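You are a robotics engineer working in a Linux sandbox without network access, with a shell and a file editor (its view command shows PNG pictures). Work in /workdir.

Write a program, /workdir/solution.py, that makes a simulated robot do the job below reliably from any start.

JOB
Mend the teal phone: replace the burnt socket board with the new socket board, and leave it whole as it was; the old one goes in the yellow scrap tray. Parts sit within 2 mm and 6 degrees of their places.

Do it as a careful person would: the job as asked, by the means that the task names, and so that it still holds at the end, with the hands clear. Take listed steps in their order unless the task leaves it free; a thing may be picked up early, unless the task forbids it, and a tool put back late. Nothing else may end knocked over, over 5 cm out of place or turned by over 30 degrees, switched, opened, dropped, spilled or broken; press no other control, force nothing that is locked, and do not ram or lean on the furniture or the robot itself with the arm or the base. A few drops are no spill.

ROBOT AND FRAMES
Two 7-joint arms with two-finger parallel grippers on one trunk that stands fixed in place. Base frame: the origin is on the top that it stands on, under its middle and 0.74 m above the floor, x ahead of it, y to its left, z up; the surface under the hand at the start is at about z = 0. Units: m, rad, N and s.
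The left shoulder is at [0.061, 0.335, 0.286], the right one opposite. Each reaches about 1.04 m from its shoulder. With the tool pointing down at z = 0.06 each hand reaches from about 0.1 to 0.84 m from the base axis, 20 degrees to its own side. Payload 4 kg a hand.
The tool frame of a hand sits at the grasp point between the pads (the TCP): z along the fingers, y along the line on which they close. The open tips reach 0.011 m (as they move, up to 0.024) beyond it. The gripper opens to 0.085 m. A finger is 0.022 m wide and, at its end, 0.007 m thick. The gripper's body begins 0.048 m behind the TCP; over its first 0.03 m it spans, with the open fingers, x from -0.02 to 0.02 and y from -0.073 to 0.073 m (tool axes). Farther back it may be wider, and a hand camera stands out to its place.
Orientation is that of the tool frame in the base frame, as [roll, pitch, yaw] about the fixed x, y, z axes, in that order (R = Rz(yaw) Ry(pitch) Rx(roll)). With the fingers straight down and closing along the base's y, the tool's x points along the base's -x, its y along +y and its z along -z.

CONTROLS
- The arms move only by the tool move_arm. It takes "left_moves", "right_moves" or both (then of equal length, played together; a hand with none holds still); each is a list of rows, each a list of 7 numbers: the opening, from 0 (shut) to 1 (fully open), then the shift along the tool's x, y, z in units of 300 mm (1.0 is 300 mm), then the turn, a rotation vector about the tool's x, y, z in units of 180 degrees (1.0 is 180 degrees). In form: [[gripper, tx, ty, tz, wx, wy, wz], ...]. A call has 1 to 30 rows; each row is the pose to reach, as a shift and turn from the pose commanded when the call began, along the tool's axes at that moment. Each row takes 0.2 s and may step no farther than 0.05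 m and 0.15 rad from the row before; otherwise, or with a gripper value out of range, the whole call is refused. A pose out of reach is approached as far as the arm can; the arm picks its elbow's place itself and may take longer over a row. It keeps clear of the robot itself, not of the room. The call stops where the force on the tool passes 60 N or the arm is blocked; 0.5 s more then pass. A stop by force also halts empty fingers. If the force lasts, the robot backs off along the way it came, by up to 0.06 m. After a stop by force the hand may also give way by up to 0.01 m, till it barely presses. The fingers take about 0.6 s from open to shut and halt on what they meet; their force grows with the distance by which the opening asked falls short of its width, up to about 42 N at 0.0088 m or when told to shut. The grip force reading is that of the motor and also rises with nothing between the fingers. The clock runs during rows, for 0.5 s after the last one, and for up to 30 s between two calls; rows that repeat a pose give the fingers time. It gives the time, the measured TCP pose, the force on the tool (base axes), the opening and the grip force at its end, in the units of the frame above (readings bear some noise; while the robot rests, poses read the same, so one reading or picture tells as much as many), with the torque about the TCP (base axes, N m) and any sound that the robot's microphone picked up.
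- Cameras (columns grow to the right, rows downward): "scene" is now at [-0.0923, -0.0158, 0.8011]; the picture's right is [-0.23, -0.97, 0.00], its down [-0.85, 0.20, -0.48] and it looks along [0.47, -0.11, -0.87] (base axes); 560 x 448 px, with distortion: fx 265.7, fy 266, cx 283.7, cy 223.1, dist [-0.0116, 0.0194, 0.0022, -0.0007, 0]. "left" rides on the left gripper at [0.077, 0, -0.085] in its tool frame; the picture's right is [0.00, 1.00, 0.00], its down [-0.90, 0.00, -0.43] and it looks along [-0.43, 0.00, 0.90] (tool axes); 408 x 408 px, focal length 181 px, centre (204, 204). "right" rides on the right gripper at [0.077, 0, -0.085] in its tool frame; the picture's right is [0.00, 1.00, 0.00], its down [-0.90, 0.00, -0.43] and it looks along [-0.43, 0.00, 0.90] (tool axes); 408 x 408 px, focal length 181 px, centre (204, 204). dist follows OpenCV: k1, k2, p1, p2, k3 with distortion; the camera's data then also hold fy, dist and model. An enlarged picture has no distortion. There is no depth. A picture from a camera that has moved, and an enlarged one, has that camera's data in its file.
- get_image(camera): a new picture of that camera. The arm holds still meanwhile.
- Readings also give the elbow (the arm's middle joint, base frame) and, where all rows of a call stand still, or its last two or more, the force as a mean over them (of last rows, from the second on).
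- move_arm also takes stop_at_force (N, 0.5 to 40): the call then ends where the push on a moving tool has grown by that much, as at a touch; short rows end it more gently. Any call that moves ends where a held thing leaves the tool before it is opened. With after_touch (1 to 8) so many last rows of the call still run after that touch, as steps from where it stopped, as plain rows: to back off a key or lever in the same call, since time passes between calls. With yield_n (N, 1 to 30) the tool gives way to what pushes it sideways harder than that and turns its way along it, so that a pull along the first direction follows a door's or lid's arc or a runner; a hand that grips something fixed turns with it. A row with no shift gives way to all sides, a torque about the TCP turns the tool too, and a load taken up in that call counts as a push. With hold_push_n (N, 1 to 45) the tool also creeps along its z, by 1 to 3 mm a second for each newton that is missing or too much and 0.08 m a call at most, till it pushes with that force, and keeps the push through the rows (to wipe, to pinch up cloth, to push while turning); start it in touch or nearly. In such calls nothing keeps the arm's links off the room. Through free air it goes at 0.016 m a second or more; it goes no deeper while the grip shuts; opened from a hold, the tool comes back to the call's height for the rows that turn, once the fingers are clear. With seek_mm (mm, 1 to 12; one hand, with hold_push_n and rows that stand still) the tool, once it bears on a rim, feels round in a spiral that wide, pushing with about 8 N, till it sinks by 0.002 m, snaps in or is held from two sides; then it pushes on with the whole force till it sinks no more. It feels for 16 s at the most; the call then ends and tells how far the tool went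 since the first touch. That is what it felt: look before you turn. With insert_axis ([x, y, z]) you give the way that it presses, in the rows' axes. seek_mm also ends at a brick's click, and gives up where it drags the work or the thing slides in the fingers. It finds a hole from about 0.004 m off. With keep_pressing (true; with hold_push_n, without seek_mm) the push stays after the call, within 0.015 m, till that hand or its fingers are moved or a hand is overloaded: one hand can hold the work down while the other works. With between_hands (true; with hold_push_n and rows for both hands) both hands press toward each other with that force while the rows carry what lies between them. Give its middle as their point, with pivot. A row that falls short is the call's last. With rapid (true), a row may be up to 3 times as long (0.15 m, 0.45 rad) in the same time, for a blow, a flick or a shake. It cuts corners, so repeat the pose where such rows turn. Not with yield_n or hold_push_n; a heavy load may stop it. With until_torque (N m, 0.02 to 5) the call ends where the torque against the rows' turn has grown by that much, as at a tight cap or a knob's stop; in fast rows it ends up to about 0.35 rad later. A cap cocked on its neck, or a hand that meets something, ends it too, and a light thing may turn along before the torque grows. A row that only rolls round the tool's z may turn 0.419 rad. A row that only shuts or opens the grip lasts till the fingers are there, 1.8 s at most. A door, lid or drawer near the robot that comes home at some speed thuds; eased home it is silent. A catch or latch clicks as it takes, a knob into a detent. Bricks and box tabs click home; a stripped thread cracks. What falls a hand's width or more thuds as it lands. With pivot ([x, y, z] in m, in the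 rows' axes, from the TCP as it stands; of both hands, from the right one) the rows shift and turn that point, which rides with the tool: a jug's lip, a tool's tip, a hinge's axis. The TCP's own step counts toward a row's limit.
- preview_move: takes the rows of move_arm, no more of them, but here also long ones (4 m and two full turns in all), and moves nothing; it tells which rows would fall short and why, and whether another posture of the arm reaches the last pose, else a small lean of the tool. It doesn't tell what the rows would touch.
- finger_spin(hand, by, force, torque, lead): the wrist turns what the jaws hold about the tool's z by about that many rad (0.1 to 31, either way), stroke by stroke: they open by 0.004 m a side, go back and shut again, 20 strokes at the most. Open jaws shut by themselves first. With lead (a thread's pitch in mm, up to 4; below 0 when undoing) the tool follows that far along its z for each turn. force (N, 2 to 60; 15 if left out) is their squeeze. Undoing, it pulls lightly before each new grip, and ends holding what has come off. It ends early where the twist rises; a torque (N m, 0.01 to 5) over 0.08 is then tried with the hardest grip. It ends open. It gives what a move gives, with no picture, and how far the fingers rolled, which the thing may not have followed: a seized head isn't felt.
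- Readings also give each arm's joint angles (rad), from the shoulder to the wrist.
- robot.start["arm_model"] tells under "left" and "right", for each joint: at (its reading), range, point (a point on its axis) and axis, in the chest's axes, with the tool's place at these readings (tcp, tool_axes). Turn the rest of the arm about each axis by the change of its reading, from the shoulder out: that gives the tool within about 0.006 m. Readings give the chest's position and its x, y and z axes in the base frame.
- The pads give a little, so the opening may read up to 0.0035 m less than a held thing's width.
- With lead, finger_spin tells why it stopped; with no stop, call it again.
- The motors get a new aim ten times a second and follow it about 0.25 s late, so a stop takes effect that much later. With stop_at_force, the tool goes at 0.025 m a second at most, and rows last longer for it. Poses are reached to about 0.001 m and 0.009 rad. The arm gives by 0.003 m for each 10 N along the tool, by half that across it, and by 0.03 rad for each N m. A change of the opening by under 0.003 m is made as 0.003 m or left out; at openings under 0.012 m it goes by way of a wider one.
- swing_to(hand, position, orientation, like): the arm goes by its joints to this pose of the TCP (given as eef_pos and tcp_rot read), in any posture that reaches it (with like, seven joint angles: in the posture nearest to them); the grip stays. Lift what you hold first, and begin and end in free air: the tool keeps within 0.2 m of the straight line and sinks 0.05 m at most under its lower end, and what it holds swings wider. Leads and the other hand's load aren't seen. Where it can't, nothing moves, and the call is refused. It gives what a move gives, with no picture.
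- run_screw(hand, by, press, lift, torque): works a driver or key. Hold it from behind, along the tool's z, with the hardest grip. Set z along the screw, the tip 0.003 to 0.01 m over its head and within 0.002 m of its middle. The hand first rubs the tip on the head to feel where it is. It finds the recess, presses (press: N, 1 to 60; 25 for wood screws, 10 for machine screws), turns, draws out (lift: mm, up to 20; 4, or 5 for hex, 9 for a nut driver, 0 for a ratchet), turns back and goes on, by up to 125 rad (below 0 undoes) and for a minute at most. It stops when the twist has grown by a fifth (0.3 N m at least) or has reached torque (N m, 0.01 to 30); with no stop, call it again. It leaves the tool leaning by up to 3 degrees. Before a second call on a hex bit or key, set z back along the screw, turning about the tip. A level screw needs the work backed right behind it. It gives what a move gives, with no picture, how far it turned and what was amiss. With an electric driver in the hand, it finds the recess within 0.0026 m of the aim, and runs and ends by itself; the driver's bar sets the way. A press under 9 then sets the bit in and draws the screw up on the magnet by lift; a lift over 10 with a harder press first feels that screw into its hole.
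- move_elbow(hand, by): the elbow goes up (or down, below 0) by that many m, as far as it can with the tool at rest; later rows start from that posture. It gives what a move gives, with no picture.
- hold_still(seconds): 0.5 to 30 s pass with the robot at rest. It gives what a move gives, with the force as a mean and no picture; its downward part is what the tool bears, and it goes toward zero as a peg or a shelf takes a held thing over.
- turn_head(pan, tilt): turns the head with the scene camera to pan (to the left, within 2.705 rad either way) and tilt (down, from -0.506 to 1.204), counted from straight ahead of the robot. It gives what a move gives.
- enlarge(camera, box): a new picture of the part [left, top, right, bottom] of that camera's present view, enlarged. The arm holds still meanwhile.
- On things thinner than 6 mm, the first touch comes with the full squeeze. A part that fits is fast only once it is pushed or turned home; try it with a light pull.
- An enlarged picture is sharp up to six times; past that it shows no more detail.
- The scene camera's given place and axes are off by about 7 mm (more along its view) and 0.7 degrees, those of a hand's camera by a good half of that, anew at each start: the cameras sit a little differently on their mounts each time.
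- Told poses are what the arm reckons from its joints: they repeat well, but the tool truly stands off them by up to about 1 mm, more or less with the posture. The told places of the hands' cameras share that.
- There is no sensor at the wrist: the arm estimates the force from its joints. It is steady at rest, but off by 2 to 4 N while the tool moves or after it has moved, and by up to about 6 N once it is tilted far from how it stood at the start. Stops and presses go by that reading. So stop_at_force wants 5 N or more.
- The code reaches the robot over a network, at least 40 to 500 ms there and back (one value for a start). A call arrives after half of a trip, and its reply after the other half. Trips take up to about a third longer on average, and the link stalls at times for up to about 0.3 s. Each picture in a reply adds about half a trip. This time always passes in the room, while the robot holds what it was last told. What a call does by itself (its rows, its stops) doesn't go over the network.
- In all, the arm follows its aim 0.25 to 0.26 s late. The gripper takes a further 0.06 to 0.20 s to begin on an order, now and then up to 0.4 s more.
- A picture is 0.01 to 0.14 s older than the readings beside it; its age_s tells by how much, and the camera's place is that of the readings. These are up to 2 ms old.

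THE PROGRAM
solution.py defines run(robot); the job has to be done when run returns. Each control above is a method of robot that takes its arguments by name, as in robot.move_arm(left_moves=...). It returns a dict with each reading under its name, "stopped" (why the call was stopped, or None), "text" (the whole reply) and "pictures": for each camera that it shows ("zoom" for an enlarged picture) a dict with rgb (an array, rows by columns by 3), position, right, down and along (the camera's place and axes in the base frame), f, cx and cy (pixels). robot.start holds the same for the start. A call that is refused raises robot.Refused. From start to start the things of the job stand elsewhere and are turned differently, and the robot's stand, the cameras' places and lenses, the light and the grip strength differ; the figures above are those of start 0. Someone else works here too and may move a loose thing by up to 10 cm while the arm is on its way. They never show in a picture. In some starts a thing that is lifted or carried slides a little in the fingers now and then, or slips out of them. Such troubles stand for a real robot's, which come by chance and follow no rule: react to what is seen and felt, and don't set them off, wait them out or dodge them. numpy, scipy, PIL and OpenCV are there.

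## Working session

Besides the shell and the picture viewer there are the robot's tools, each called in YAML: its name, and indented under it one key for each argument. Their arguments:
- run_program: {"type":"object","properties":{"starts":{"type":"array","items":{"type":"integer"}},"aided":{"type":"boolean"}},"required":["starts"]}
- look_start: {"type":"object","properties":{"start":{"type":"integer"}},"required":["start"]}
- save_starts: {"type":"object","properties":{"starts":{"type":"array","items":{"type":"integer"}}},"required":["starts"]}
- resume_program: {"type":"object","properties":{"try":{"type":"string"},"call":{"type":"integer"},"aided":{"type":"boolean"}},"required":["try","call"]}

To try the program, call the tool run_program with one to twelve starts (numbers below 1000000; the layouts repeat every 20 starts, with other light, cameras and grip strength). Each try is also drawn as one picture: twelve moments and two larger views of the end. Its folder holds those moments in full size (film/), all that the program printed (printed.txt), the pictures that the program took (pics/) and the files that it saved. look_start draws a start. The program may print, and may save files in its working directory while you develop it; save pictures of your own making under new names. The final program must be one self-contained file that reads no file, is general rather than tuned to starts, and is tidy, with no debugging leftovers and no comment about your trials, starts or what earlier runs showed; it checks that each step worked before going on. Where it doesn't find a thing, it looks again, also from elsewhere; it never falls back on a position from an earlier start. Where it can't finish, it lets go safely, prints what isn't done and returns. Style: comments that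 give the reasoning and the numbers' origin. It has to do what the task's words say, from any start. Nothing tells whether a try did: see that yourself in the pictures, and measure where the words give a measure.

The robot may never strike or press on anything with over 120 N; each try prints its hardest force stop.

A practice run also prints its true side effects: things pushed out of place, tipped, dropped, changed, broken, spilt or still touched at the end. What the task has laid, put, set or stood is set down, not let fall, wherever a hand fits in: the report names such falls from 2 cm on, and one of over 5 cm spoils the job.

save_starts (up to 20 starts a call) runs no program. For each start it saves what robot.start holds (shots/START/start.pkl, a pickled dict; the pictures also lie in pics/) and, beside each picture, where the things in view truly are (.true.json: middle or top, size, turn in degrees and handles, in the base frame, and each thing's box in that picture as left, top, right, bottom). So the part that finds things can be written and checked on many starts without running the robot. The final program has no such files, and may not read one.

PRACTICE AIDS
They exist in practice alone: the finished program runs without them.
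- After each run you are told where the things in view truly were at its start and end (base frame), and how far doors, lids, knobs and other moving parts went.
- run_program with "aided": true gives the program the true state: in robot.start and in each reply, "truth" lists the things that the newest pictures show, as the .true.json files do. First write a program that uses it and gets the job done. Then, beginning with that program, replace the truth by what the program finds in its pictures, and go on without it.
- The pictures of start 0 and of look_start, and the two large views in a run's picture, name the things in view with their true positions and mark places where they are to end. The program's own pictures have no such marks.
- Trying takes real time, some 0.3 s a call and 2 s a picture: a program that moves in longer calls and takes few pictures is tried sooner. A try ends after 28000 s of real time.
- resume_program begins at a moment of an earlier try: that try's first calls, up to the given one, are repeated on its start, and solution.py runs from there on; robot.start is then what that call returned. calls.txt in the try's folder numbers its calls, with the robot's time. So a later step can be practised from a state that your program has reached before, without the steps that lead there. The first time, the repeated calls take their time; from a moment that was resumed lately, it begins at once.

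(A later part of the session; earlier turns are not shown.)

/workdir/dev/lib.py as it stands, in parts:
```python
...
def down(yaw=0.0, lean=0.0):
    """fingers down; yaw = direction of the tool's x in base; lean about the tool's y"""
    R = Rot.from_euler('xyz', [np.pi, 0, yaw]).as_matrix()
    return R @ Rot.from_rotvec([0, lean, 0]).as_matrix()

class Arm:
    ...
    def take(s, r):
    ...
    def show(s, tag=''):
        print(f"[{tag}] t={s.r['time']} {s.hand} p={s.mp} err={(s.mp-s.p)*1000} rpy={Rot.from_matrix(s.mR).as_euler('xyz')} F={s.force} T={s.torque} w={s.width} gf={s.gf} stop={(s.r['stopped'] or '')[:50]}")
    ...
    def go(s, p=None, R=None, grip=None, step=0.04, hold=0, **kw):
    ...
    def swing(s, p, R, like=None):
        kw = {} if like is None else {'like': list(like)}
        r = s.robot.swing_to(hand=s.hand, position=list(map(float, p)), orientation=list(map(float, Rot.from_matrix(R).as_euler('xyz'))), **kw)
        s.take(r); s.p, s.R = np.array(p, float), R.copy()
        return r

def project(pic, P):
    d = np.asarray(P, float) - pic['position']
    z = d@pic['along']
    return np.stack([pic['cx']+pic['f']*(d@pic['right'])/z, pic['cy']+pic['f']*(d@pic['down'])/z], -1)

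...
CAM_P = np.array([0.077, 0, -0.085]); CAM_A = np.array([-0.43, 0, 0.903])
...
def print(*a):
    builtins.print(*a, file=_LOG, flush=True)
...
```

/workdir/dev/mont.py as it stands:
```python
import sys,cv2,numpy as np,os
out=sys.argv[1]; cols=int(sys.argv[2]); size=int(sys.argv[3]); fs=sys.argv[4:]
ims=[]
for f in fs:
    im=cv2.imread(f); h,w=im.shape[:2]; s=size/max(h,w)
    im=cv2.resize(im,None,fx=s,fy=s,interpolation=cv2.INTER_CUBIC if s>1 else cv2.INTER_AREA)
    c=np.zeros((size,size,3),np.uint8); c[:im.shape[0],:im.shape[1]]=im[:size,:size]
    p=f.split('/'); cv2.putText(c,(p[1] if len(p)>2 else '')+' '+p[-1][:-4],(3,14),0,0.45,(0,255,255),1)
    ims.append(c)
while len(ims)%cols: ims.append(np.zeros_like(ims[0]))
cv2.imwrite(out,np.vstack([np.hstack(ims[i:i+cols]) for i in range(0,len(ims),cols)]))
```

View /workdir/pics/ov.png

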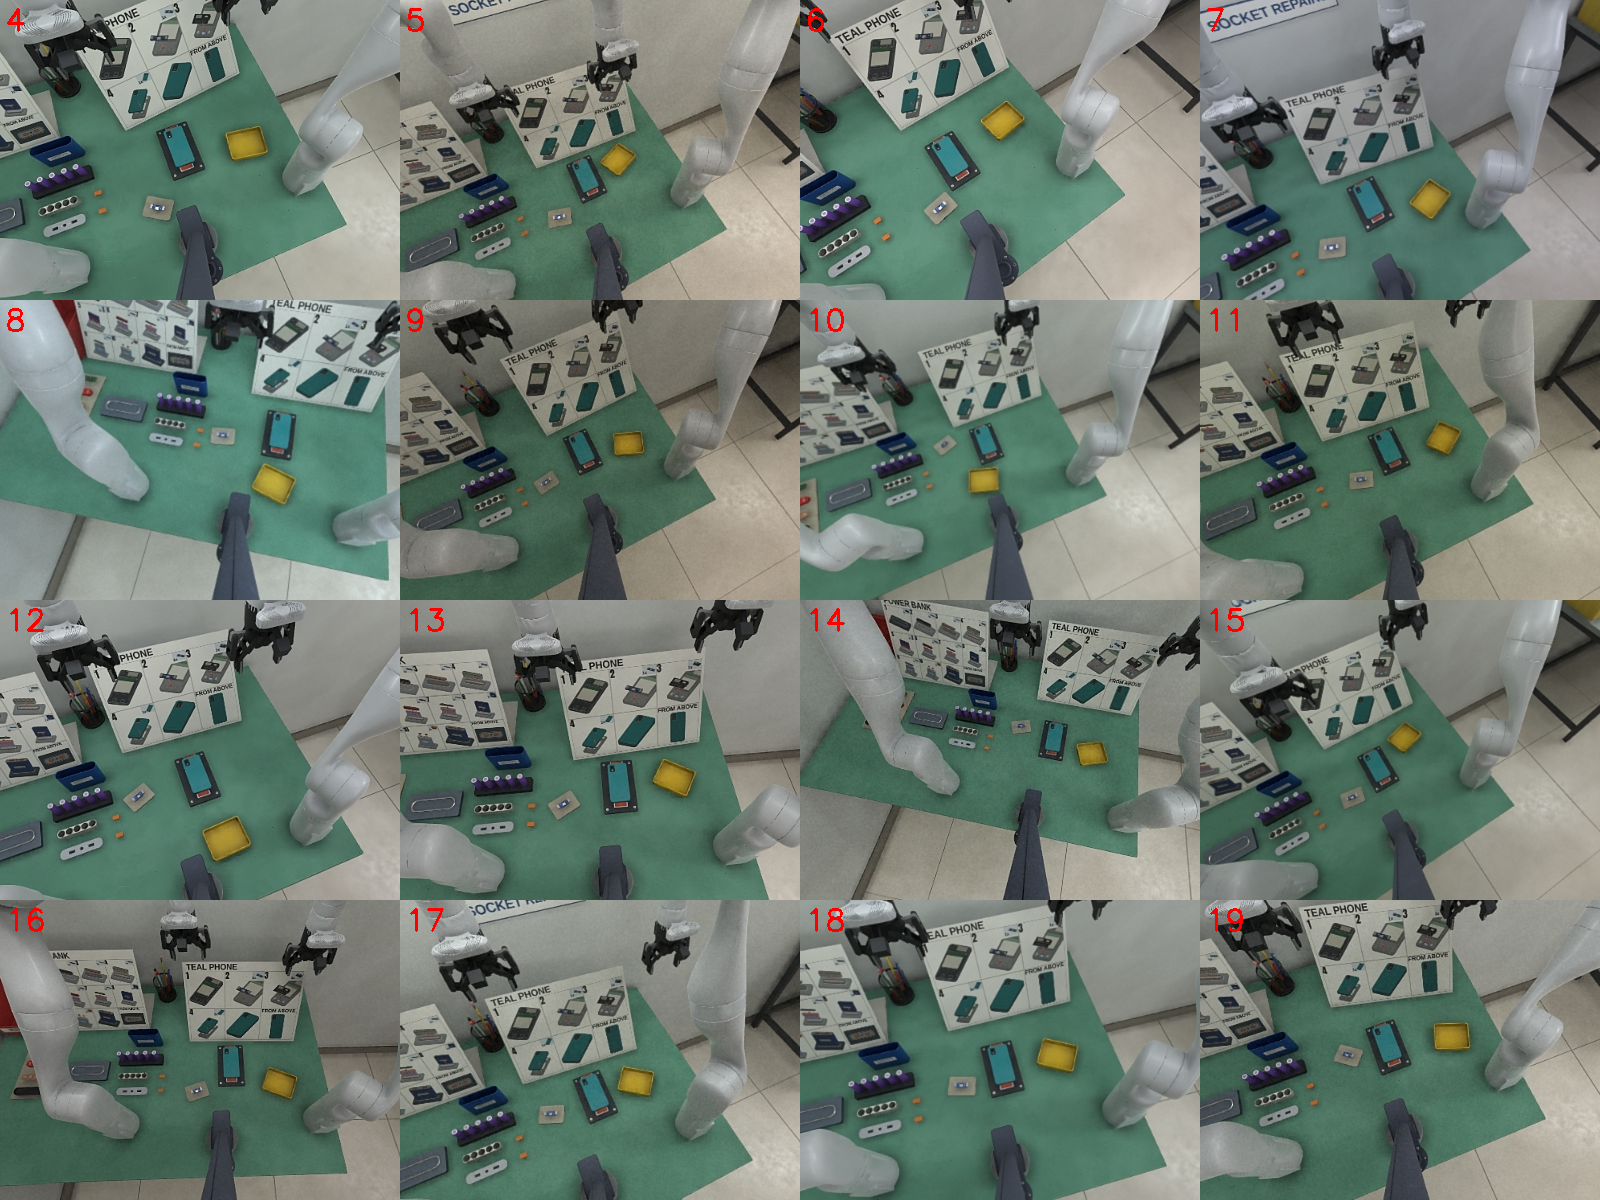

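View /workdir/runs/011_start0/film.png

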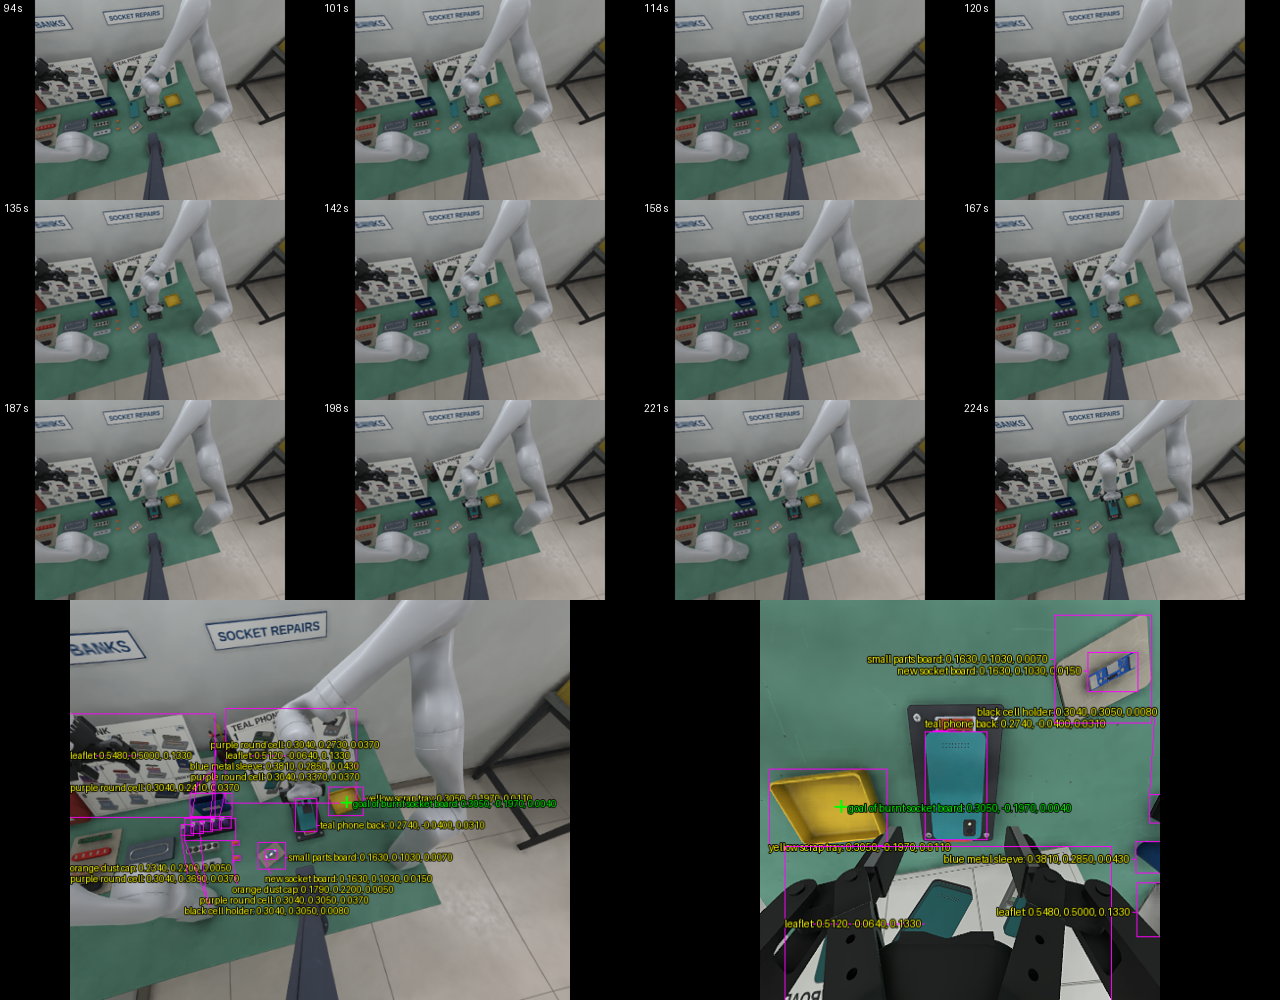

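```bash
cd /workdir; python3 - <<'EOF'
import pickle,numpy as np
from scipy.spatial.transform import Rotation as Rot
np.set_printoptions(precision=4,suppress=True)
for i in range(0,20,2):
    d=pickle.load(open(f'shots/{i}/start.pkl','rb'))
    p=d['pictures']['right']; R=Rot.from_euler('xyz',d['right_tcp_rot']).as_matrix()
    print(i,R.T@(p['position']-d['right_eef_pos']),R.T@p['along'],p['f'],p['cx'],p['rgb'].shape,p.get('dist'),d['pictures']['scene']['f'], np.round(np.array(d['arm_model']['right']['point'][1])+d['chest position'],3))
EOF
cat > dev/c1.py <<'EOF'
def things(r, T):
    for t in r.get('truth', []):
        if 'centre' in t: T[t['name'] if t['name'] not in ('leaflet','orange dust cap') else t['name']+str(round(t['centre'][1],1))+str(round(t['centre'][0],2))]=t
def box_pts(t):
    a=np.radians(t['yaw']); sx,sy=t['size'][:2]
    g=np.stack(np.meshgrid(np.linspace(-.5,.5,int(sx/.01)+2)*sx,np.linspace(-.5,.5,int(sy/.01)+2)*sy),-1).reshape(-1,2)
    return g@np.array([[np.cos(a),np.sin(a)],[-np.sin(a),np.cos(a)]])+t['centre'][:2]
def park(obst, half, near):
    best=None
    for x in np.arange(0.17,0.42,0.01):
        for y in np.arange(-0.35,0.17,0.01):
            if np.hypot(x-0.06,y+0.335)<0.27: continue
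            d=np.maximum(np.abs(obst-[x,y])-half,0); c=np.hypot(*d.T).min()
            s=min(c,0.02)-0.03*np.hypot(x-near[0],y-near[1])
            if best is None or s>best[0]: best=(s,np.array([x,y,0]),c)
    print('park',best); return best[1]
def zoom(robot,A,P,halfm):
    pos=A.mp+A.mR@CAM_P
    pic=dict(position=pos,right=A.mR@[0,1,0],down=A.mR@[-.903,0,-.429],along=A.mR@[-.429,0,.903],f=robot.start['pictures']['right']['f'],cx=204,cy=204,rgb=np.zeros((408,408)))
    half=max(34,min(204,int(halfm*pic['f']/((P-pos)@pic['along']))))
    u, v = project(pic, P); u=int(min(max(u,half),408-half)); v=int(min(max(v,half),408-half))
    return robot.enlarge(camera='right', box=[u-half,v-half,u+half,v+half])
DATA=[]
def keep(tag,A,r):
    A.take(A.r); p=list(r['pictures'].values())[0]
    DATA.append(dict(tag=tag,pic=p,p=A.mp,R=A.mR,w=A.width,truth=r.get('truth')))
    pickle.dump(DATA,open('data.pkl','wb'))
def run(robot):
    L, A = Arm(robot,'left'), Arm(robot,'right')
    T={}; things(robot.start,T)
    L.go([L.p[0]-0.03,L.p[1],0.35]); L.go([0.35,0.40,0.35])
    A.go([A.p[0]-0.03,A.p[1],0.33]); A.go([0.29,-0.06,0.27], down(np.pi)); A.show('over')
    r=robot.get_image(camera='right'); things(r,T); keep('over',A,r)
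    for b in ([20,0,220,200],[188,0,388,200]):
        r=robot.enlarge(camera='right',box=b); keep('overz',A,r)
    ph=np.array(T['teal phone back']['centre']); ph[2]=0
    T['holder']=dict(centre=ph,size=[0.09,0.19],yaw=90)
    obst=np.vstack([box_pts(t) for t in T.values()])
    B=park(obst,[0.065,0.045],ph)
    obst=np.vstack([obst,box_pts(dict(centre=B,size=[0.06,0.125],yaw=90))])
    S=park(obst,[0.02,0.037],ph-[0.04,0,0])
    A.go(B+[-0.02,0,0.12]); A.go(B+[-0.02,0,0.05])
    for w in (0.072,0.058,0.04,0.02):
        A.go(grip=w/0.085,hold=2); A.show('fing')
        keep('fingers',A,zoom(robot,A,A.mp-[0,0,0.005],w/2+0.018))
    A.go(B+[-0.02,0,0.08],grip=0.072/0.085)
    A.go(ph+[0,0,0.08]); keep('back_seat',A,zoom(robot,A,ph+[-0.008,0,0.035],0.075))
    A.go(ph+[0,0,0.048],step=0.01); A.go(grip=0.045/0.085); A.show('grip back')
    for k in range(8):
        A.go(A.p+[0,0,0.0015]); A.show('pull')
        if A.mp[2]>0.052: break
    A.go(ph+[0,0,0.066]); keep('back_hand',A,zoom(robot,A,ph+[-0.008,0,0.05],0.075))
    A.go(B+[0,0,0.066]); A.show('carry'); A.go(B+[0,0,0.026]); A.go(B+[0,0,0.015], step=0.002, stop_at_force=6); A.show('down')
    A.go(grip=0.07/0.085); A.go(B+[0,0,0.05]); keep('back_mat',A,zoom(robot,A,B+[-0.008,0,0.008],0.075))
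    A.go(B+[0,0,0.08], grip=0.054/0.085)
    sp=ph+[-0.0405,0,0]
    A.go(sp+[0.01,0,0.08]); keep('spk_seat',A,zoom(robot,A,sp+[0,0,0.033],0.05))
    A.go(sp+[0,0,0.06]); A.go(sp+[0,0,0.0513],step=0.003); A.go(grip=0.034/0.085); A.show('grip spk')
    for k in range(8):
        A.go(A.p+[0,0,0.0015]); A.show('pull')
        if A.mp[2]>0.055: break
    A.go(sp+[0,0,0.066]); keep('spk_hand',A,zoom(robot,A,sp+[0,0,0.045],0.04))
    A.go(S+[0,0,0.066]); A.show('carry'); A.go(S+[0,0,0.03]); A.go(S+[0,0,0.018], step=0.002, stop_at_force=6); A.show('down')
    A.go(grip=0.056/0.085); A.go(S+[0.01,0,0.05]); keep('spk_mat',A,zoom(robot,A,S+[0,0,0.006],0.04))
    A.go(S+[0,0,0.08], grip=0.048/0.085)
    bp=ph+[-0.051,0,0]
    A.go(bp+[0.01,0,0.075]); keep('burnt_seat',A,zoom(robot,A,bp+[0.01,0,0.031],0.045))
    A.go(bp+[0,0,0.06]); A.go(bp+[0,0,0.0517],step=0.003); A.go(grip=0.028/0.085); A.show('grip burnt')
    A.go(bp+[0,0,0.066],step=0.005); keep('burnt_hand',A,zoom(robot,A,bp+[0,0,0.045],0.035))
    tr=np.array(T['yellow scrap tray']['centre']); tr[2]=0
    A.go(tr+[0,0,0.066]); A.show('carry'); keep('tray',A,robot.get_image(camera='right'))
    A.go([A.p[0],A.p[1],0.034]); A.go([A.p[0],A.p[1],0.02], step=0.002, stop_at_force=6); A.show('down')
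    A.go(grip=0.048/0.085); A.go([A.p[0],A.p[1],0.075]); keep('burnt_tray',A,zoom(robot,A,np.array([A.p[0],A.p[1],0.006]),0.05))
    A.go(bp+[0.01,0,0.075]); keep('empty',A,zoom(robot,A,bp+[0.01,0,0.031],0.045))
    t=T['new socket board']; nb=np.array(t['centre']); nb[2]=0; R=down(np.pi+np.radians(t['yaw']+90))
    A.go(nb+[0,0,0.075],R,grip=0.052/0.085); A.show('over new'); r=zoom(robot,A,nb+[0,0,0.015],0.06); keep('new_far',A,r); things(r,T)
    t=T['new socket board']; nb=np.array(t['centre']); nb[2]=0; R=down(np.pi+np.radians(t['yaw']+90))
    A.go(nb+[0,0,0.055],R); A.show('over new'); keep('new_near',A,zoom(robot,A,nb+[0,0,0.015],0.03))
    A.go(nb+[0,0,0.0355],step=0.004); A.go(grip=0.028/0.085); A.show('grip new')
    A.go(nb+[0,0,0.066],step=0.01); A.go(bp+[0,0,0.066],down(np.pi)); A.show('carry')
    A.go(bp+[0,0,0.060]); keep('new_hand',A,zoom(robot,A,bp+[0.005,0,0.038],0.035))
    A.go(bp+[0,0,0.050],step=0.002); A.show('insert')
    A.go([A.p[0],A.p[1],A.mp[2]]); A.go(grip=0.047/0.085)
    A.go(bp+[0.01,0,0.075]); keep('new_seat',A,zoom(robot,A,bp+[0.01,0,0.031],0.045))
EOF
cat dev/lib.py dev/c1.py > solution.py
```

```text
0 [ 0.0763  0.0001 -0.085 ] [-0.4292 -0.0018  0.9032] 181.2 204.0 (408, 408, 3) None 265.7 [ 0.056 -0.334  0.286]
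2 [ 0.0775  0.0003 -0.0851] [-0.4299  0.001   0.9029] 181.2 204.0 (408, 408, 3) None 213.2 [ 0.06  -0.335  0.286]
4 [ 0.0766  0.0008 -0.0852] [-0.4303 -0.0005  0.9027] 181.2 204.0 (408, 408, 3) None 287.9 [ 0.065 -0.328  0.286]
6 [ 0.0762  0.0002 -0.0851] [-0.4311  0.0006  0.9023] 181.2 204.0 (408, 408, 3) None 279.4 [ 0.065 -0.328  0.286]
8 [ 0.0777  0.0002 -0.0849] [-0.429   0.0013  0.9034] 181.2 204.0 (408, 408, 3) None 260.6 [ 0.056 -0.334  0.286]
10 [ 0.0762  0.0006 -0.085 ] [-0.429   0.      0.9033] 181.2 204.0 (408, 408, 3) None 214.1 [ 0.058 -0.335  0.286]
12 [ 0.0774  0.     -0.0847] [-0.4286  0.0005  0.9035] 181.2 204.0 (408, 408, 3) None 291.2 [ 0.065 -0.328  0.286]
14 [ 0.0768  0.0007 -0.0847] [-0.4307 -0.0009  0.9024] 181.2 204.0 (408, 408, 3) None 212.6 [ 0.062 -0.335  0.286]
16 [ 0.0764  0.0008 -0.0852] [-0.4311 -0.0005  0.9023] 181.2 204.0 (408, 408, 3) None 229.6 [ 0.057 -0.334  0.286]
18 [ 0.0772 -0.0006 -0.085 ] [-0.4314 -0.0002  0.9022] 181.2 204.0 (408, 408, 3) None 287.3 [ 0.056 -0.334  0.286]
```

run_program:
  starts: [1,2,4,8]
  aided: true

```text
start 1: the program ran to its end; ended at 68 s after 78 calls; force stops 0; side effects: none; picture: runs/012_start1/film.png
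truly, at the start (base frame, m): new socket board middle [0.223, 0.094, 0.015], turned -119.0 degrees; teal phone back middle [0.274, -0.04, 0.031], turned -90.0 degrees; yellow scrap tray top [0.153, -0.177, 0.004], turned -110.0 degrees; leaflet middle [0.488, -0.149, 0.133], turned -87.0 degrees; pencil middle [0.599, 0.236, 0.089], turned -9.0 degrees; pen middle [0.613, 0.208, 0.075], turned 49.0 degrees; pen middle [0.639, 0.204, 0.075], turned 111.0 degrees; pencil middle [0.662, 0.225, 0.089], turned 170.0 degrees; marker pen middle [0.627, 0.247, 0.072], turned 37.0 degrees; blue metal sleeve middle [0.381, 0.285, 0.043], turned -90.0 degrees; purple round cell middle [0.304, 0.241, 0.037], turned -90.0 degrees; pot of pens middle [0.63, 0.231, 0.049], turned -70.0 degrees; purple round cell middle [0.304, 0.273, 0.037], turned -90.0 degrees; yellow scrap tray middle [0.153, -0.177, 0.011], turned -110.0 degrees; small parts board middle [0.223, 0.094, 0.007], turned -119.0 degrees; purple round cell middle [0.304, 0.305, 0.037], turned -90.0 degrees
truly, at the end (base frame, m): new socket board middle [0.223, 0.094, 0.015], turned -119.0 degrees; teal phone back middle [0.274, -0.04, 0.031], turned -90.0 degrees; yellow scrap tray top [0.153, -0.177, 0.004], turned -110.0 degrees; yellow scrap tray middle [0.153, -0.177, 0.011], turned -110.0 degrees; small parts board middle [0.223, 0.094, 0.007], turned -119.0 degrees; leaflet middle [0.488, -0.149, 0.133], turned -87.0 degrees; purple round cell middle [0.304, 0.369, 0.037], turned -90.0 degrees; purple round cell middle [0.304, 0.337, 0.037], turned -90.0 degrees; blue metal sleeve middle [0.381, 0.285, 0.043], turned -90.0 degrees; purple round cell middle [0.304, 0.305, 0.037], turned -90.0 degrees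; orange dust cap middle [0.234, 0.22, 0.005], turned -90.0 degrees; purple round cell middle [0.304, 0.273, 0.037], turned -90.0 degrees; leaflet middle [0.548, 0.5, 0.133], turned -90.0 degrees; purple round cell middle [0.304, 0.241, 0.037], turned -90.0 degrees; black cell holder middle [0.304, 0.305, 0.008], turned -90.0 degrees; white cell spacer middle [0.234, 0.325, 0.011], turned -90.0 degrees

start 2: the program ran to its end; ended at 86 s after 83 calls; force stops 0; side effects: none; picture: runs/012_start2/film.png
truly, at the start (base frame, m): new socket board middle [0.192, -0.1, 0.015], turned -119.0 degrees; teal phone back middle [0.324, -0.14, 0.031], turned -90.0 degrees; yellow scrap tray top [0.36, -0.313, 0.004], turned -73.0 degrees; yellow scrap tray middle [0.36, -0.313, 0.011], turned -73.0 degrees; leaflet middle [0.588, -0.251, 0.133], turned -96.0 degrees; pencil middle [0.649, 0.136, 0.089], turned -9.0 degrees; pen middle [0.663, 0.108, 0.075], turned 49.0 degrees; purple round cell middle [0.354, 0.141, 0.037], turned -90.0 degrees; blue metal sleeve middle [0.431, 0.185, 0.043], turned -90.0 degrees; pen middle [0.689, 0.104, 0.075], turned 111.0 degrees; purple round cell middle [0.354, 0.173, 0.037], turned -90.0 degrees; pencil middle [0.712, 0.125, 0.089], turned 170.0 degrees; marker pen middle [0.677, 0.147, 0.072], turned 37.0 degrees; purple round cell middle [0.354, 0.205, 0.037], turned -90.0 degrees; pot of pens middle [0.68, 0.131, 0.049], turned -70.0 degrees; orange dust cap middle [0.284, 0.12, 0.005], turned -90.0 degrees
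truly, at the end (base frame, m): new socket board middle [0.192, -0.1, 0.015], turned -119.0 degrees; loudspeaker module middle [0.236, -0.027, 0.003], turned -91.0 degrees; teal phone back middle [0.331, -0.03, 0.004], turned -90.0 degrees; burnt socket board middle [0.36, -0.313, 0.006], turned -90.0 degrees; yellow scrap tray top [0.36, -0.313, 0.004], turned -73.0 degrees; small parts board middle [0.192, -0.1, 0.007], turned -119.0 degrees; yellow scrap tray middle [0.36, -0.313, 0.011], turned -73.0 degrees; orange dust cap middle [0.284, 0.12, 0.005], turned -90.0 degrees; orange dust cap middle [0.229, 0.12, 0.005], turned -90.0 degrees; purple round cell middle [0.354, 0.141, 0.037], turned -90.0 degrees; leaflet middle [0.588, -0.251, 0.133], turned -96.0 degrees; purple round cell middle [0.354, 0.173, 0.037], turned -90.0 degrees; purple round cell middle [0.354, 0.269, 0.037], turned -90.0 degrees; steel assembly stand middle [0.314, 0.4, 0.009], turned -90.0 degrees; purple round cell middle [0.354, 0.237, 0.037], turned -90.0 degrees; purple round cell middle [0.354, 0.205, 0.037], turned -90.0 degrees

start 4: the program ran to its end; ended at 64 s after 78 calls; force stops 0; side effects: none; picture: runs/012_start4/film.png
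truly, at the start (base frame, m): new socket board middle [0.128, 0.075, 0.015], turned -122.0 degrees; teal phone back middle [0.274, -0.04, 0.031], turned -90.0 degrees; yellow scrap tray top [0.214, -0.232, 0.004], turned -99.0 degrees; leaflet middle [0.528, -0.096, 0.133], turned -81.0 degrees; purple round cell middle [0.304, 0.241, 0.037], turned -90.0 degrees; blue metal sleeve middle [0.381, 0.285, 0.043], turned -90.0 degrees; purple round cell middle [0.304, 0.273, 0.037], turned -90.0 degrees; pencil middle [0.599, 0.236, 0.089], turned -9.0 degrees; yellow scrap tray middle [0.214, -0.232, 0.011], turned -99.0 degrees; pen middle [0.613, 0.208, 0.075], turned 49.0 degrees; purple round cell middle [0.304, 0.305, 0.037], turned -90.0 degrees; orange dust cap middle [0.234, 0.22, 0.005], turned -90.0 degrees; pen middle [0.639, 0.204, 0.075], turned 111.0 degrees; purple round cell middle [0.304, 0.337, 0.037], turned -90.0 degrees; black cell holder middle [0.304, 0.305, 0.008], turned -90.0 degrees; orange dust cap middle [0.179, 0.22, 0.005], turned -90.0 degrees
truly, at the end (base frame, m): new socket board middle [0.128, 0.075, 0.015], turned -122.0 degrees; teal phone back middle [0.274, -0.04, 0.031], turned -90.0 degrees; yellow scrap tray top [0.214, -0.232, 0.004], turned -99.0 degrees; yellow scrap tray middle [0.214, -0.232, 0.011], turned -99.0 degrees; small parts board middle [0.128, 0.075, 0.007], turned -122.0 degrees; leaflet middle [0.528, -0.096, 0.133], turned -81.0 degrees; purple round cell middle [0.304, 0.369, 0.037], turned -90.0 degrees; orange dust cap middle [0.234, 0.22, 0.005], turned -90.0 degrees; purple round cell middle [0.304, 0.337, 0.037], turned -90.0 degrees; orange dust cap middle [0.179, 0.22, 0.005], turned -90.0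 degrees; blue metal sleeve middle [0.381, 0.285, 0.043], turned -90.0 degrees; purple round cell middle [0.304, 0.305, 0.037], turned -90.0 degrees; purple round cell middle [0.304, 0.241, 0.037], turned -90.0 degrees; purple round cell middle [0.304, 0.273, 0.037], turned -90.0 degrees; leaflet middle [0.548, 0.5, 0.133], turned -90.0 degrees; black cell holder middle [0.304, 0.305, 0.008], turned -90.0 degrees

start 8: the program ran to its end; ended at 76 s after 83 calls; force stops 0; side effects: none; picture: runs/012_start8/film.png
truly, at the start (base frame, m): new socket board middle [0.28, 0.093, 0.015], turned -83.0 degrees; teal phone back middle [0.324, -0.09, 0.031], turned -90.0 degrees; yellow scrap tray top [0.147, -0.094, 0.004], turned -107.0 degrees; leaflet middle [0.566, -0.181, 0.133], turned -89.0 degrees; purple round cell middle [0.354, 0.191, 0.037], turned -90.0 degrees; purple round cell middle [0.354, 0.223, 0.037], turned -90.0 degrees; blue metal sleeve middle [0.431, 0.235, 0.043], turned -90.0 degrees; small parts board middle [0.28, 0.093, 0.007], turned -83.0 degrees; purple round cell middle [0.354, 0.255, 0.037], turned -90.0 degrees; orange dust cap middle [0.284, 0.17, 0.005], turned -90.0 degrees; purple round cell middle [0.354, 0.287, 0.037], turned -90.0 degrees; orange dust cap middle [0.229, 0.17, 0.005], turned -90.0 degrees; black cell holder middle [0.354, 0.255, 0.008], turned -90.0 degrees; purple round cell middle [0.354, 0.319, 0.037], turned -90.0 degrees; pencil middle [0.649, 0.186, 0.089], turned -9.0 degrees; white cell spacer middle [0.284, 0.275, 0.011], turned -90.0 degrees
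truly, at the end (base frame, m): new socket board middle [0.273, -0.09, 0.03], turned -90.0 degrees; loudspeaker module middle [0.208, 0.02, 0.003], turned -90.0 degrees; teal phone back middle [0.321, -0.2, 0.004], turned -90.0 degrees; burnt socket board middle [0.147, -0.094, 0.006], turned -90.0 degrees; yellow scrap tray top [0.147, -0.094, 0.004], turned -107.0 degrees; yellow scrap tray middle [0.147, -0.094, 0.011], turned -107.0 degrees; small parts board middle [0.28, 0.093, 0.007], turned -83.0 degrees; orange dust cap middle [0.284, 0.17, 0.005], turned -90.0 degrees; orange dust cap middle [0.229, 0.17, 0.005], turned -90.0 degrees; leaflet middle [0.566, -0.181, 0.133], turned -89.0 degrees; purple round cell middle [0.354, 0.191, 0.037], turned -90.0 degrees; purple round cell middle [0.354, 0.223, 0.037], turned -90.0 degrees; purple round cell middle [0.354, 0.319, 0.037], turned -90.0 degrees; purple round cell middle [0.354, 0.287, 0.037], turned -90.0 degrees; purple round cell middle [0.354, 0.255, 0.037], turned -90.0 degrees; steel assembly stand middle [0.314, 0.45, 0.009], turned -90.0 degrees
```

```bash
cd /workdir; for s in 1 2 4 8; do echo == $s; sed 's/T=\[[^]]*\]//; s/ e=\[[^]]*\]//' runs/012_start$s/log.txt | grep -v '\[pull\]\|fing\|\[down\|\[over' | cut -c1-230 | head -$([ $s = 2 ] && echo 16 || echo 7); done; grep -h -B1 pop runs/012_*/log.txt | cut -c1-80
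```

```text
== 1
park (np.float64(0.01660907092377305), array([ 0.3 , -0.15,  0.  ]), np.float64(0.019999999999999796))
park (np.float64(0.015988965220794002), array([0.31, 0.07, 0.  ]), np.float64(0.022627333496159797))
   SHORT ['right hand out of reach, approached as far as the arm can: row 2 (row 2: joint 1 at its end (1 is at the shoulder); short by 0.013 m and 0.017 rad)']
   SHORT ['right hand out of reach, approached as far as the arm can: row 1 (row 1: joint 1 at its end (1 is at the shoulder); short by 0.008 m and 0.0 rad)']
[grip back] p=[279.6 -86.5  80.2] F=[-0.8  2.  -1.2]  w=44.8 gf=0.0  
   SHORT ['right hand out of reach, approached as far as the arm can: row 1 (row 1: joint 1 at its end (1 is at the shoulder); short by 0.023 m and 0.0 rad)']
[carry] p=[ 300.4 -150.4   66. ] F=[-1.1  0.5 -0.1]  w=44.8 gf=0.0  
== 2
park (np.float64(0.016695094555059093), array([ 0.33, -0.03,  0.  ]), np.float64(0.02000000000000031))
park (np.float64(0.015107515968344906), array([0.22, 0.01, 0.  ]), np.float64(0.027500000000000125))
[grip back] p=[ 323.6 -139.6   49.1] F=[0.5 2.4 0.5]  w=58.1 gf=30.0  
[carry] p=[330.7 -30.5  66.6] F=[-0.8 -0.3  0.7]  w=58.1 gf=30.0  
[grip spk] p=[ 283.2 -139.5   51.7] F=[0.9 1.2 0.4]  w=45.9 gf=29.5  
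   SHORT ["right hand out of reach, approached as far as the arm can: row 4 (row 4: the arm would meet the robot's body; short by 0.016 m and 0.0 rad)"]
[carry] p=[238.9 -35.4  66.3] F=[-0.3 -0.2 -0.4]  w=45.9 gf=30.2  
   SHORT ["right hand out of reach, approached as far as the arm can: row 1 (row 1: the arm would meet the robot's body; short by 0.019 m and 0.0 rad)"]
   SHORT ["right hand out of reach, approached as far as the arm can: row 3 (row 3: the arm would meet the robot's body; short by 0.005 m and 0.0 rad)"]
   SHORT ["right hand out of reach, approached as far as the arm can: row 1 (row 1: the arm would meet the robot's body; short by 0.038 m and 0.0 rad)"]
   SHORT ["right hand out of reach, approached as far as the arm can: row 1 (row 1: the arm would meet the robot's body; short by 0.023 m and 0.0 rad)"]
[grip burnt] p=[ 272.3 -139.2   51.8] F=[-0.5 -0.4  1.1]  w=40.0 gf=29.7  
[carry] p=[ 359.2 -313.    65.6] F=[-0.2 -0.9 -0.3]  w=40.0 gf=29.9  
   SHORT ["right hand out of reach, approached as far as the arm can: row 3 (row 3: the arm would meet the robot's body; short by 0.009 m and 0.052 rad)"]
   SHORT ["right hand out of reach, approached as far as the arm can: row 1 (row 1: the arm would meet the robot's body; short by 0.019 m and 0.087 rad)"]
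   SHORT ["right hand out of reach, approached as far as the arm can: row 2 (row 2: the arm would meet the robot's body; short by 0.006 m and 0.0 rad)"]
== 4
park (np.float64(0.016697818902603905), array([0.27, 0.07, 0.  ]), np.float64(0.020000000000000392))
park (np.float64(0.01598896522079402), array([ 0.31, -0.15,  0.  ]), np.float64(0.02295012909600626))
   SHORT ['right hand out of reach, approached as far as the arm can: row 2 (row 2: joint 1 at its end (1 is at the shoulder); short by 0.027 m and 0.0 rad)']
   SHORT ['right hand out of reach, approached as far as the arm can: row 1 (row 1: joint 1 at its end (1 is at the shoulder); short by 0.035 m and 0.0 rad)']
   SHORT ['right hand out of reach, approached as far as the arm can: row 1 (row 1: joint 1 at its end (1 is at the shoulder); short by 0.038 m and 0.0 rad)']
   SHORT ['right hand out of reach, approached as far as the arm can: row 1 (row 1: joint 1 at its end (1 is at the shoulder); short by 0.031 m and 0.017 rad)']
   SHORT ['right hand out of reach, approached as far as the arm can: row 1 (row 1: joint 1 at its end (1 is at the shoulder); short by 0.005 m and 0.0 rad)']
== 8
park (np.float64(0.01669781890260376), array([ 0.32, -0.2 ,  0.  ]), np.float64(0.019999999999999837))
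park (np.float64(0.016022764779397618), array([0.21, 0.02, 0.  ]), np.float64(0.02405973163989624))
[grip back] p=[323.7 -89.6  47.5] F=[0.4 1.1 0.5]  w=58.1 gf=40.2  
[carry] p=[ 320.  -200.6   65.8] F=[0.6 1.  0. ]  w=58.1 gf=39.9  
[grip spk] p=[283.5 -89.8  51.7] F=[2.9 1.6 1.3]  w=46.0 gf=39.6  
[carry] p=[209.9  20.   65.8] F=[ 0.2 -1.3  1.1]  w=46.0 gf=39.7  
[grip burnt] p=[273.6 -90.2  51.4] F=[1.2 2.4 0.2]  w=40.2 gf=40.1  
[pull] p=[ 323.6 -139.6   49.1] e=[-0.4  0.4 -3.4] F=[  0.4   2.4 -11.8] T=[0.01
[pull] p=[ 324.2 -140.    55. ] e=[0.2 0.  1. ] F=[ 0.2 -0.3  0. ] T=[-0.09 -0.0
--
[pull] p=[ 283.2 -139.6   51.7] e=[-0.3  0.4 -2.6] F=[ 2.4  4.3 -8.6] T=[-0.07 -
[pull] p=[ 282.7 -140.4   56. ] e=[-0.8 -0.4  0.2] F=[ 0.7 -0.3 -0.2] T=[-0.1  -
--
[pull] p=[323.7 -89.6  47.6] e=[-0.3  0.4 -4.9] F=[ -1.7   1.7 -14.4] T=[ 0.05 -
[pull] p=[323.5 -89.9  53.7] e=[-0.5  0.1 -0.3] F=[0.6 1.  1.8] T=[-0.16  0.11  
--
[pull] p=[283.5 -89.9  51.7] e=[-0.   0.1 -1.1] F=[ 2.9  3.6 -2.1] T=[-0.05  0.4
[pull] p=[283.8 -90.7  54.9] e=[ 0.3 -0.7  0.6] F=[-1.7  4.5  0.6] T=[-0.03  0.0
```

```bash
cd /workdir; cat > dev/kin.py <<'EOF'
import pickle,numpy as np
from scipy.spatial.transform import Rotation as Rot
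from scipy.optimize import least_squares
np.set_printoptions(precision=3,suppress=True,linewidth=200)
d0=pickle.load(open('shots/0/start.pkl','rb'))
def fk(q,hand='right',d=d0):
    m=d['arm_model'][hand]; R=np.eye(3); t=np.zeros(3); pts=[]
    for i in range(7):
        p=np.array(m['point'][i]); pts.append(R@p+t)
        r=Rot.from_rotvec(np.array(m['axis'][i])*(q[i]-m['at'][i])).as_matrix()
        t=R@(p-r@p)+t; R=R@r
    c=np.array(d['chest position'])
    return R@m['tcp']+t+c, R@np.array(m['tool_axes']).T, np.array(pts)+c
def ik(p,R,q0,hand='right',elbow=None):
    def res(q):
        a,b,pts=fk(q,hand)
        r=[(a-p)*100,Rot.from_matrix(R.T@b).as_rotvec()*30,0.01*(q-q0)]
        if elbow is not None: r.append(0.5*(pts[3]-elbow))
        return np.concatenate(r)
    return least_squares(res,q0).x
if __name__=='__main__':
    for i in range(20):
        d=pickle.load(open(f'shots/{i}/start.pkl','rb'))
        print(i,np.array(d['right_joint angles']),np.array(d['right_elbow']),'|',np.array(d['left_joint angles']),np.array(d['left_elbow']), np.round(fk(d['right_joint angles'])[0]-d['right_eef_pos'],3))
EOF
python3 dev/kin.py; python3 dev/mont.py pics/m.png 4 408 $(for s in 1 2 4 8; do ls runs/012_start$s/pics/*right.png | sed -n 2p; done)
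```

```text
0 [-0.754  0.658 -1.491  1.588  0.656  1.508  2.379] [ 0.236 -0.511  0.623] | [ 0.117  0.377 -0.527  1.555  0.195  1.264  2.47 ] [0.212 0.318 0.678] [-0.  0.  0.]
1 [ 2.002 -0.487  1.248  1.702  0.461  1.602  2.363] [ 0.149 -0.5    0.661] | [ 0.398  0.405 -0.302  1.173  0.117  1.58   2.466] [0.214 0.271 0.673] [ 0. -0. -0.]
2 [ 0.044  0.26   0.637  1.728 -0.166  1.206 -2.503] [ 0.172 -0.332  0.692] | [ 0.812  0.52   0.227  0.974 -0.113  1.658  2.52 ] [0.209 0.182 0.65 ] [0.001 0.    0.   ]
3 [-0.791  0.702 -1.532  1.648  0.703  1.485  2.34 ] [ 0.239 -0.528  0.612] | [ 0.208  0.449 -0.515  1.503  0.227  1.25   2.389] [0.237 0.299 0.666] [ 0.  0. -0.]
4 [ 2.037 -0.527  1.265  1.775  0.503  1.545  2.309] [ 0.162 -0.51   0.652] | [ 0.466  0.225 -0.274  1.534  0.061  1.391  2.402] [0.145 0.293 0.696] [ 0.    -0.001 -0.   ]
5 [-0.651  0.365 -1.248  1.765  0.361  1.276  2.456] [ 0.169 -0.425  0.681] | [ 0.127  0.405 -0.538  1.573  0.216  1.223  2.44 ] [0.222 0.316 0.674] [-0.001  0.    -0.   ]
6 [ 1.986 -0.538  1.19   1.737  0.497  1.616  2.314] [ 0.154 -0.519  0.65 ] | [ 0.216  0.604 -0.513  1.061  0.281  1.539  2.484] [0.292 0.285 0.634] [ 0. -0.  0.]
7 [-0.723  0.644 -1.459  1.562  0.641  1.51   2.388] [ 0.238 -0.502  0.626] | [ 0.131  0.393 -0.546  1.508  0.208  1.299  2.443] [0.217 0.316 0.676] [ 0. -0. -0.]
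8 [-0.794  0.649 -1.517  1.585  0.648  1.525  2.398] [ 0.226 -0.516  0.625] | [ 0.435  0.241 -0.326  1.541  0.079  1.374  2.374] [0.152 0.294 0.695] [ 0. -0. -0.]
9 [-0.759  0.607 -1.466  1.534  0.606  1.541  2.435] [ 0.223 -0.5    0.635] | [ 0.382  0.41  -0.333  1.169  0.131  1.581  2.454] [0.216 0.273 0.673] [ 0.001 -0.    -0.   ]
10 [-0.419  0.55  -0.934  1.436  0.443  1.375  2.613] [ 0.254 -0.425  0.647] | [-0.36   0.604 -1.075  1.466  0.534  1.386  2.405] [0.276 0.421 0.635] [ 0.001 -0.     0.   ]
11 [ 0.309  0.478  0.946  1.497 -0.389  1.367 -2.477] [ 0.251 -0.277  0.657] | [ 0.763  0.529  0.119  0.953 -0.059  1.662  2.475] [0.218 0.187 0.649] [0.    0.001 0.   ]
12 [ 1.995 -0.529  1.199  1.719  0.489  1.623  2.321] [ 0.154 -0.515  0.652] | [ 0.347  0.389 -0.34   1.248  0.127  1.525  2.471] [0.21  0.282 0.676] [ 0. -0. -0.]
13 [-0.763  0.527 -1.408  1.459  0.52   1.587  2.532] [ 0.202 -0.48   0.653] | [ 0.15   0.414 -0.56   1.48   0.223  1.311  2.414] [0.225 0.312 0.673] [ 0. -0. -0.]
14 [ 0.424  0.586  0.901  1.401 -0.459  1.37  -2.656] [ 0.279 -0.239  0.633] | [ 0.038  0.344 -0.606  1.487  0.195  1.374  2.487] [0.198 0.331 0.683] [ 0.001 -0.     0.001]
15 [-0.78   0.597 -1.477  1.529  0.592  1.552  2.454] [ 0.216 -0.501  0.638] | [ 0.433  0.227 -0.318  1.515  0.072  1.41   2.388] [0.146 0.296 0.696] [-0.     0.001 -0.   ]
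16 [-0.67   0.688 -1.431  1.6    0.688  1.459  2.332] [ 0.259 -0.502  0.615] | [ 0.185  0.609 -0.532  1.154  0.297  1.452  2.468] [0.295 0.292 0.633] [0. 0. 0.]
17 [ 0.403  0.398  0.897  1.628 -0.323  1.272 -2.588] [ 0.217 -0.271  0.672] | [ 0.422  0.419 -0.293  1.15   0.119  1.588  2.454] [0.217 0.266 0.671] [0.    0.    0.001]
18 [-0.757  0.581 -1.447  1.508  0.578  1.555  2.468] [ 0.216 -0.493  0.641] | [-0.026  0.384 -0.759  1.426  0.264  1.435  2.414] [0.213 0.341 0.678] [0. 0. 0.]
19 [ 2.08  -0.782  1.384  1.84   0.768  1.508  2.311] [ 0.212 -0.58   0.589] | [ 0.086  0.358 -0.581  1.449  0.197  1.395  2.47 ] [0.204 0.324 0.681] [-0.    -0.001 -0.   ]
```

View /workdir/pics/m.png

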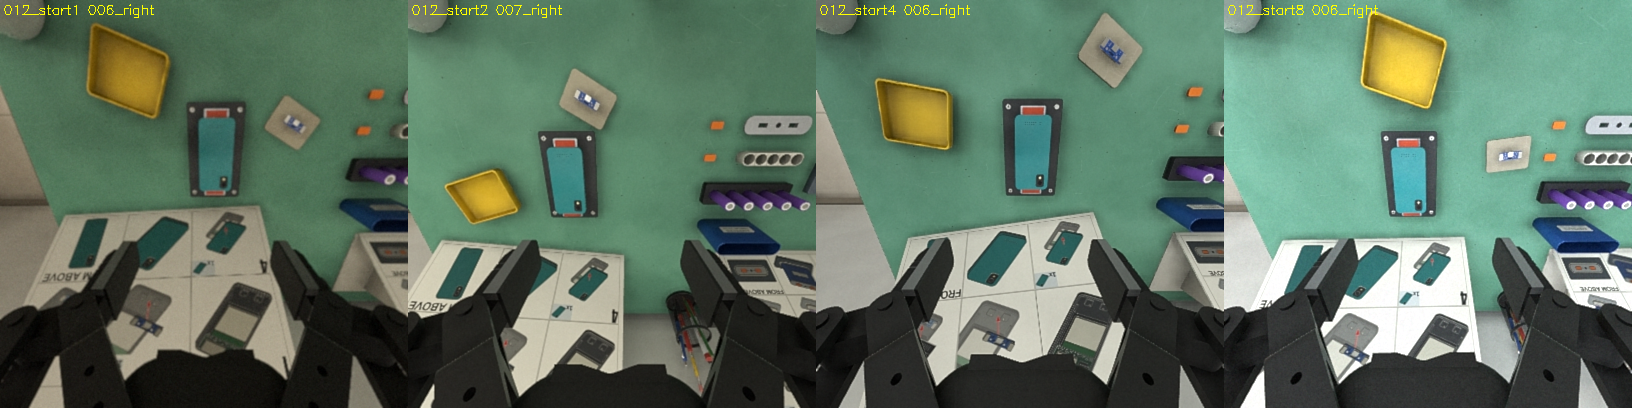

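```bash
cd /workdir; cat > dev/k2.py <<'EOF'
from kin import *
R=np.diag([-1.,1,-1])
q=np.array([-0.754,0.658,-1.491,1.588,0.656,1.508,2.379])
for el in ([0.2,-0.5,0.65],[0.2,-0.42,0.68]):
  for p in ([0.33,-0.15,0.35],[0.29,-0.06,0.27],[0.27,-0.04,0.06],[0.13,0.075,0.04],[0.38,0.12,0.04]):
    q=ik(np.array(p),R,q,elbow=np.array(el)); print(p,q,fk(q)[2][3])
EOF
PYTHONPATH=dev python3 dev/k2.py
cat > dev/t10.py <<'EOF'
def run(robot):
    L, A = Arm(robot,'left'), Arm(robot,'right')
    L.go([L.p[0]-0.03,L.p[1],0.35]); L.go([0.35,0.40,0.35])
    A.go([A.p[0]-0.03,A.p[1],0.35])
    A.swing([0.33,-0.15,0.35], down(np.pi), like=[-0.9,0.45,-1.75,1.75,0.45,1.45,2.2]); print(A.r['time'],A.q,A.r['right_elbow']); A.show()
    for p,psi in (([0.29,-0.06,0.27],0),([0.27,-0.04,0.1],0),([0.22,0.01,0.07],0),([0.13,0.075,0.07],-0.6),([0.13,0.075,0.07],0.6),([0.17,0.1,0.07],0.6),([0.2,0.13,0.07],0),([0.33,0.1,0.07],0.6),([0.25,-0.04,0.07],0),([0.15,-0.02,0.07],0),([0.15,-0.08,0.07],0),([0.25,-0.04,0.07],0),([0.33,-0.3,0.07],0),([0.27,-0.04,0.07],0)):
        A.go(p,down(np.pi+psi)); print(p,psi,A.q,A.r['right_elbow'],np.round((A.mp-p)*1000,1))
EOF
cat dev/lib.py dev/t10.py > solution.py
```

```text
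[0.33, -0.15, 0.35] [-0.554  0.507 -1.733  1.661  0.5    1.57   1.939] [ 0.223 -0.446  0.657]
[0.29, -0.06, 0.27] [-0.105  0.48  -1.391  1.787  0.492  1.296  1.733] [ 0.247 -0.36   0.662]
[0.27, -0.04, 0.06] [ 0.369  0.709 -0.824  2.11   0.845  0.693  1.372] [ 0.315 -0.24   0.608]
[0.13, 0.075, 0.04] [ 0.993  0.746 -0.596  1.954  0.68   0.65   1.115] [ 0.22  -0.097  0.597]
[0.38, 0.12, 0.04] [ 0.621  0.964 -0.621  1.429  0.627  0.951  1.735] [ 0.343 -0.136  0.529]
[0.33, -0.15, 0.35] [-2.556 -0.032 -3.065  1.689 -0.002  1.421  2.633] [ 0.062 -0.307  0.706]
[0.29, -0.06, 0.27] [-6.342  0.39  -7.528  1.788  0.39   1.247  1.85 ] [ 0.214 -0.349  0.677]
[0.27, -0.04, 0.06] [-5.82   0.648 -6.954  2.114  0.708  0.616  1.504] [ 0.287 -0.224  0.624]
[0.13, 0.075, 0.04] [-5.25   0.727 -6.815  1.956  0.615  0.624  1.174] [ 0.207 -0.095  0.602]
[0.38, 0.12, 0.04] [-5.593  0.925 -6.763  1.432  0.488  0.904  1.831] [ 0.322 -0.122  0.542]
```

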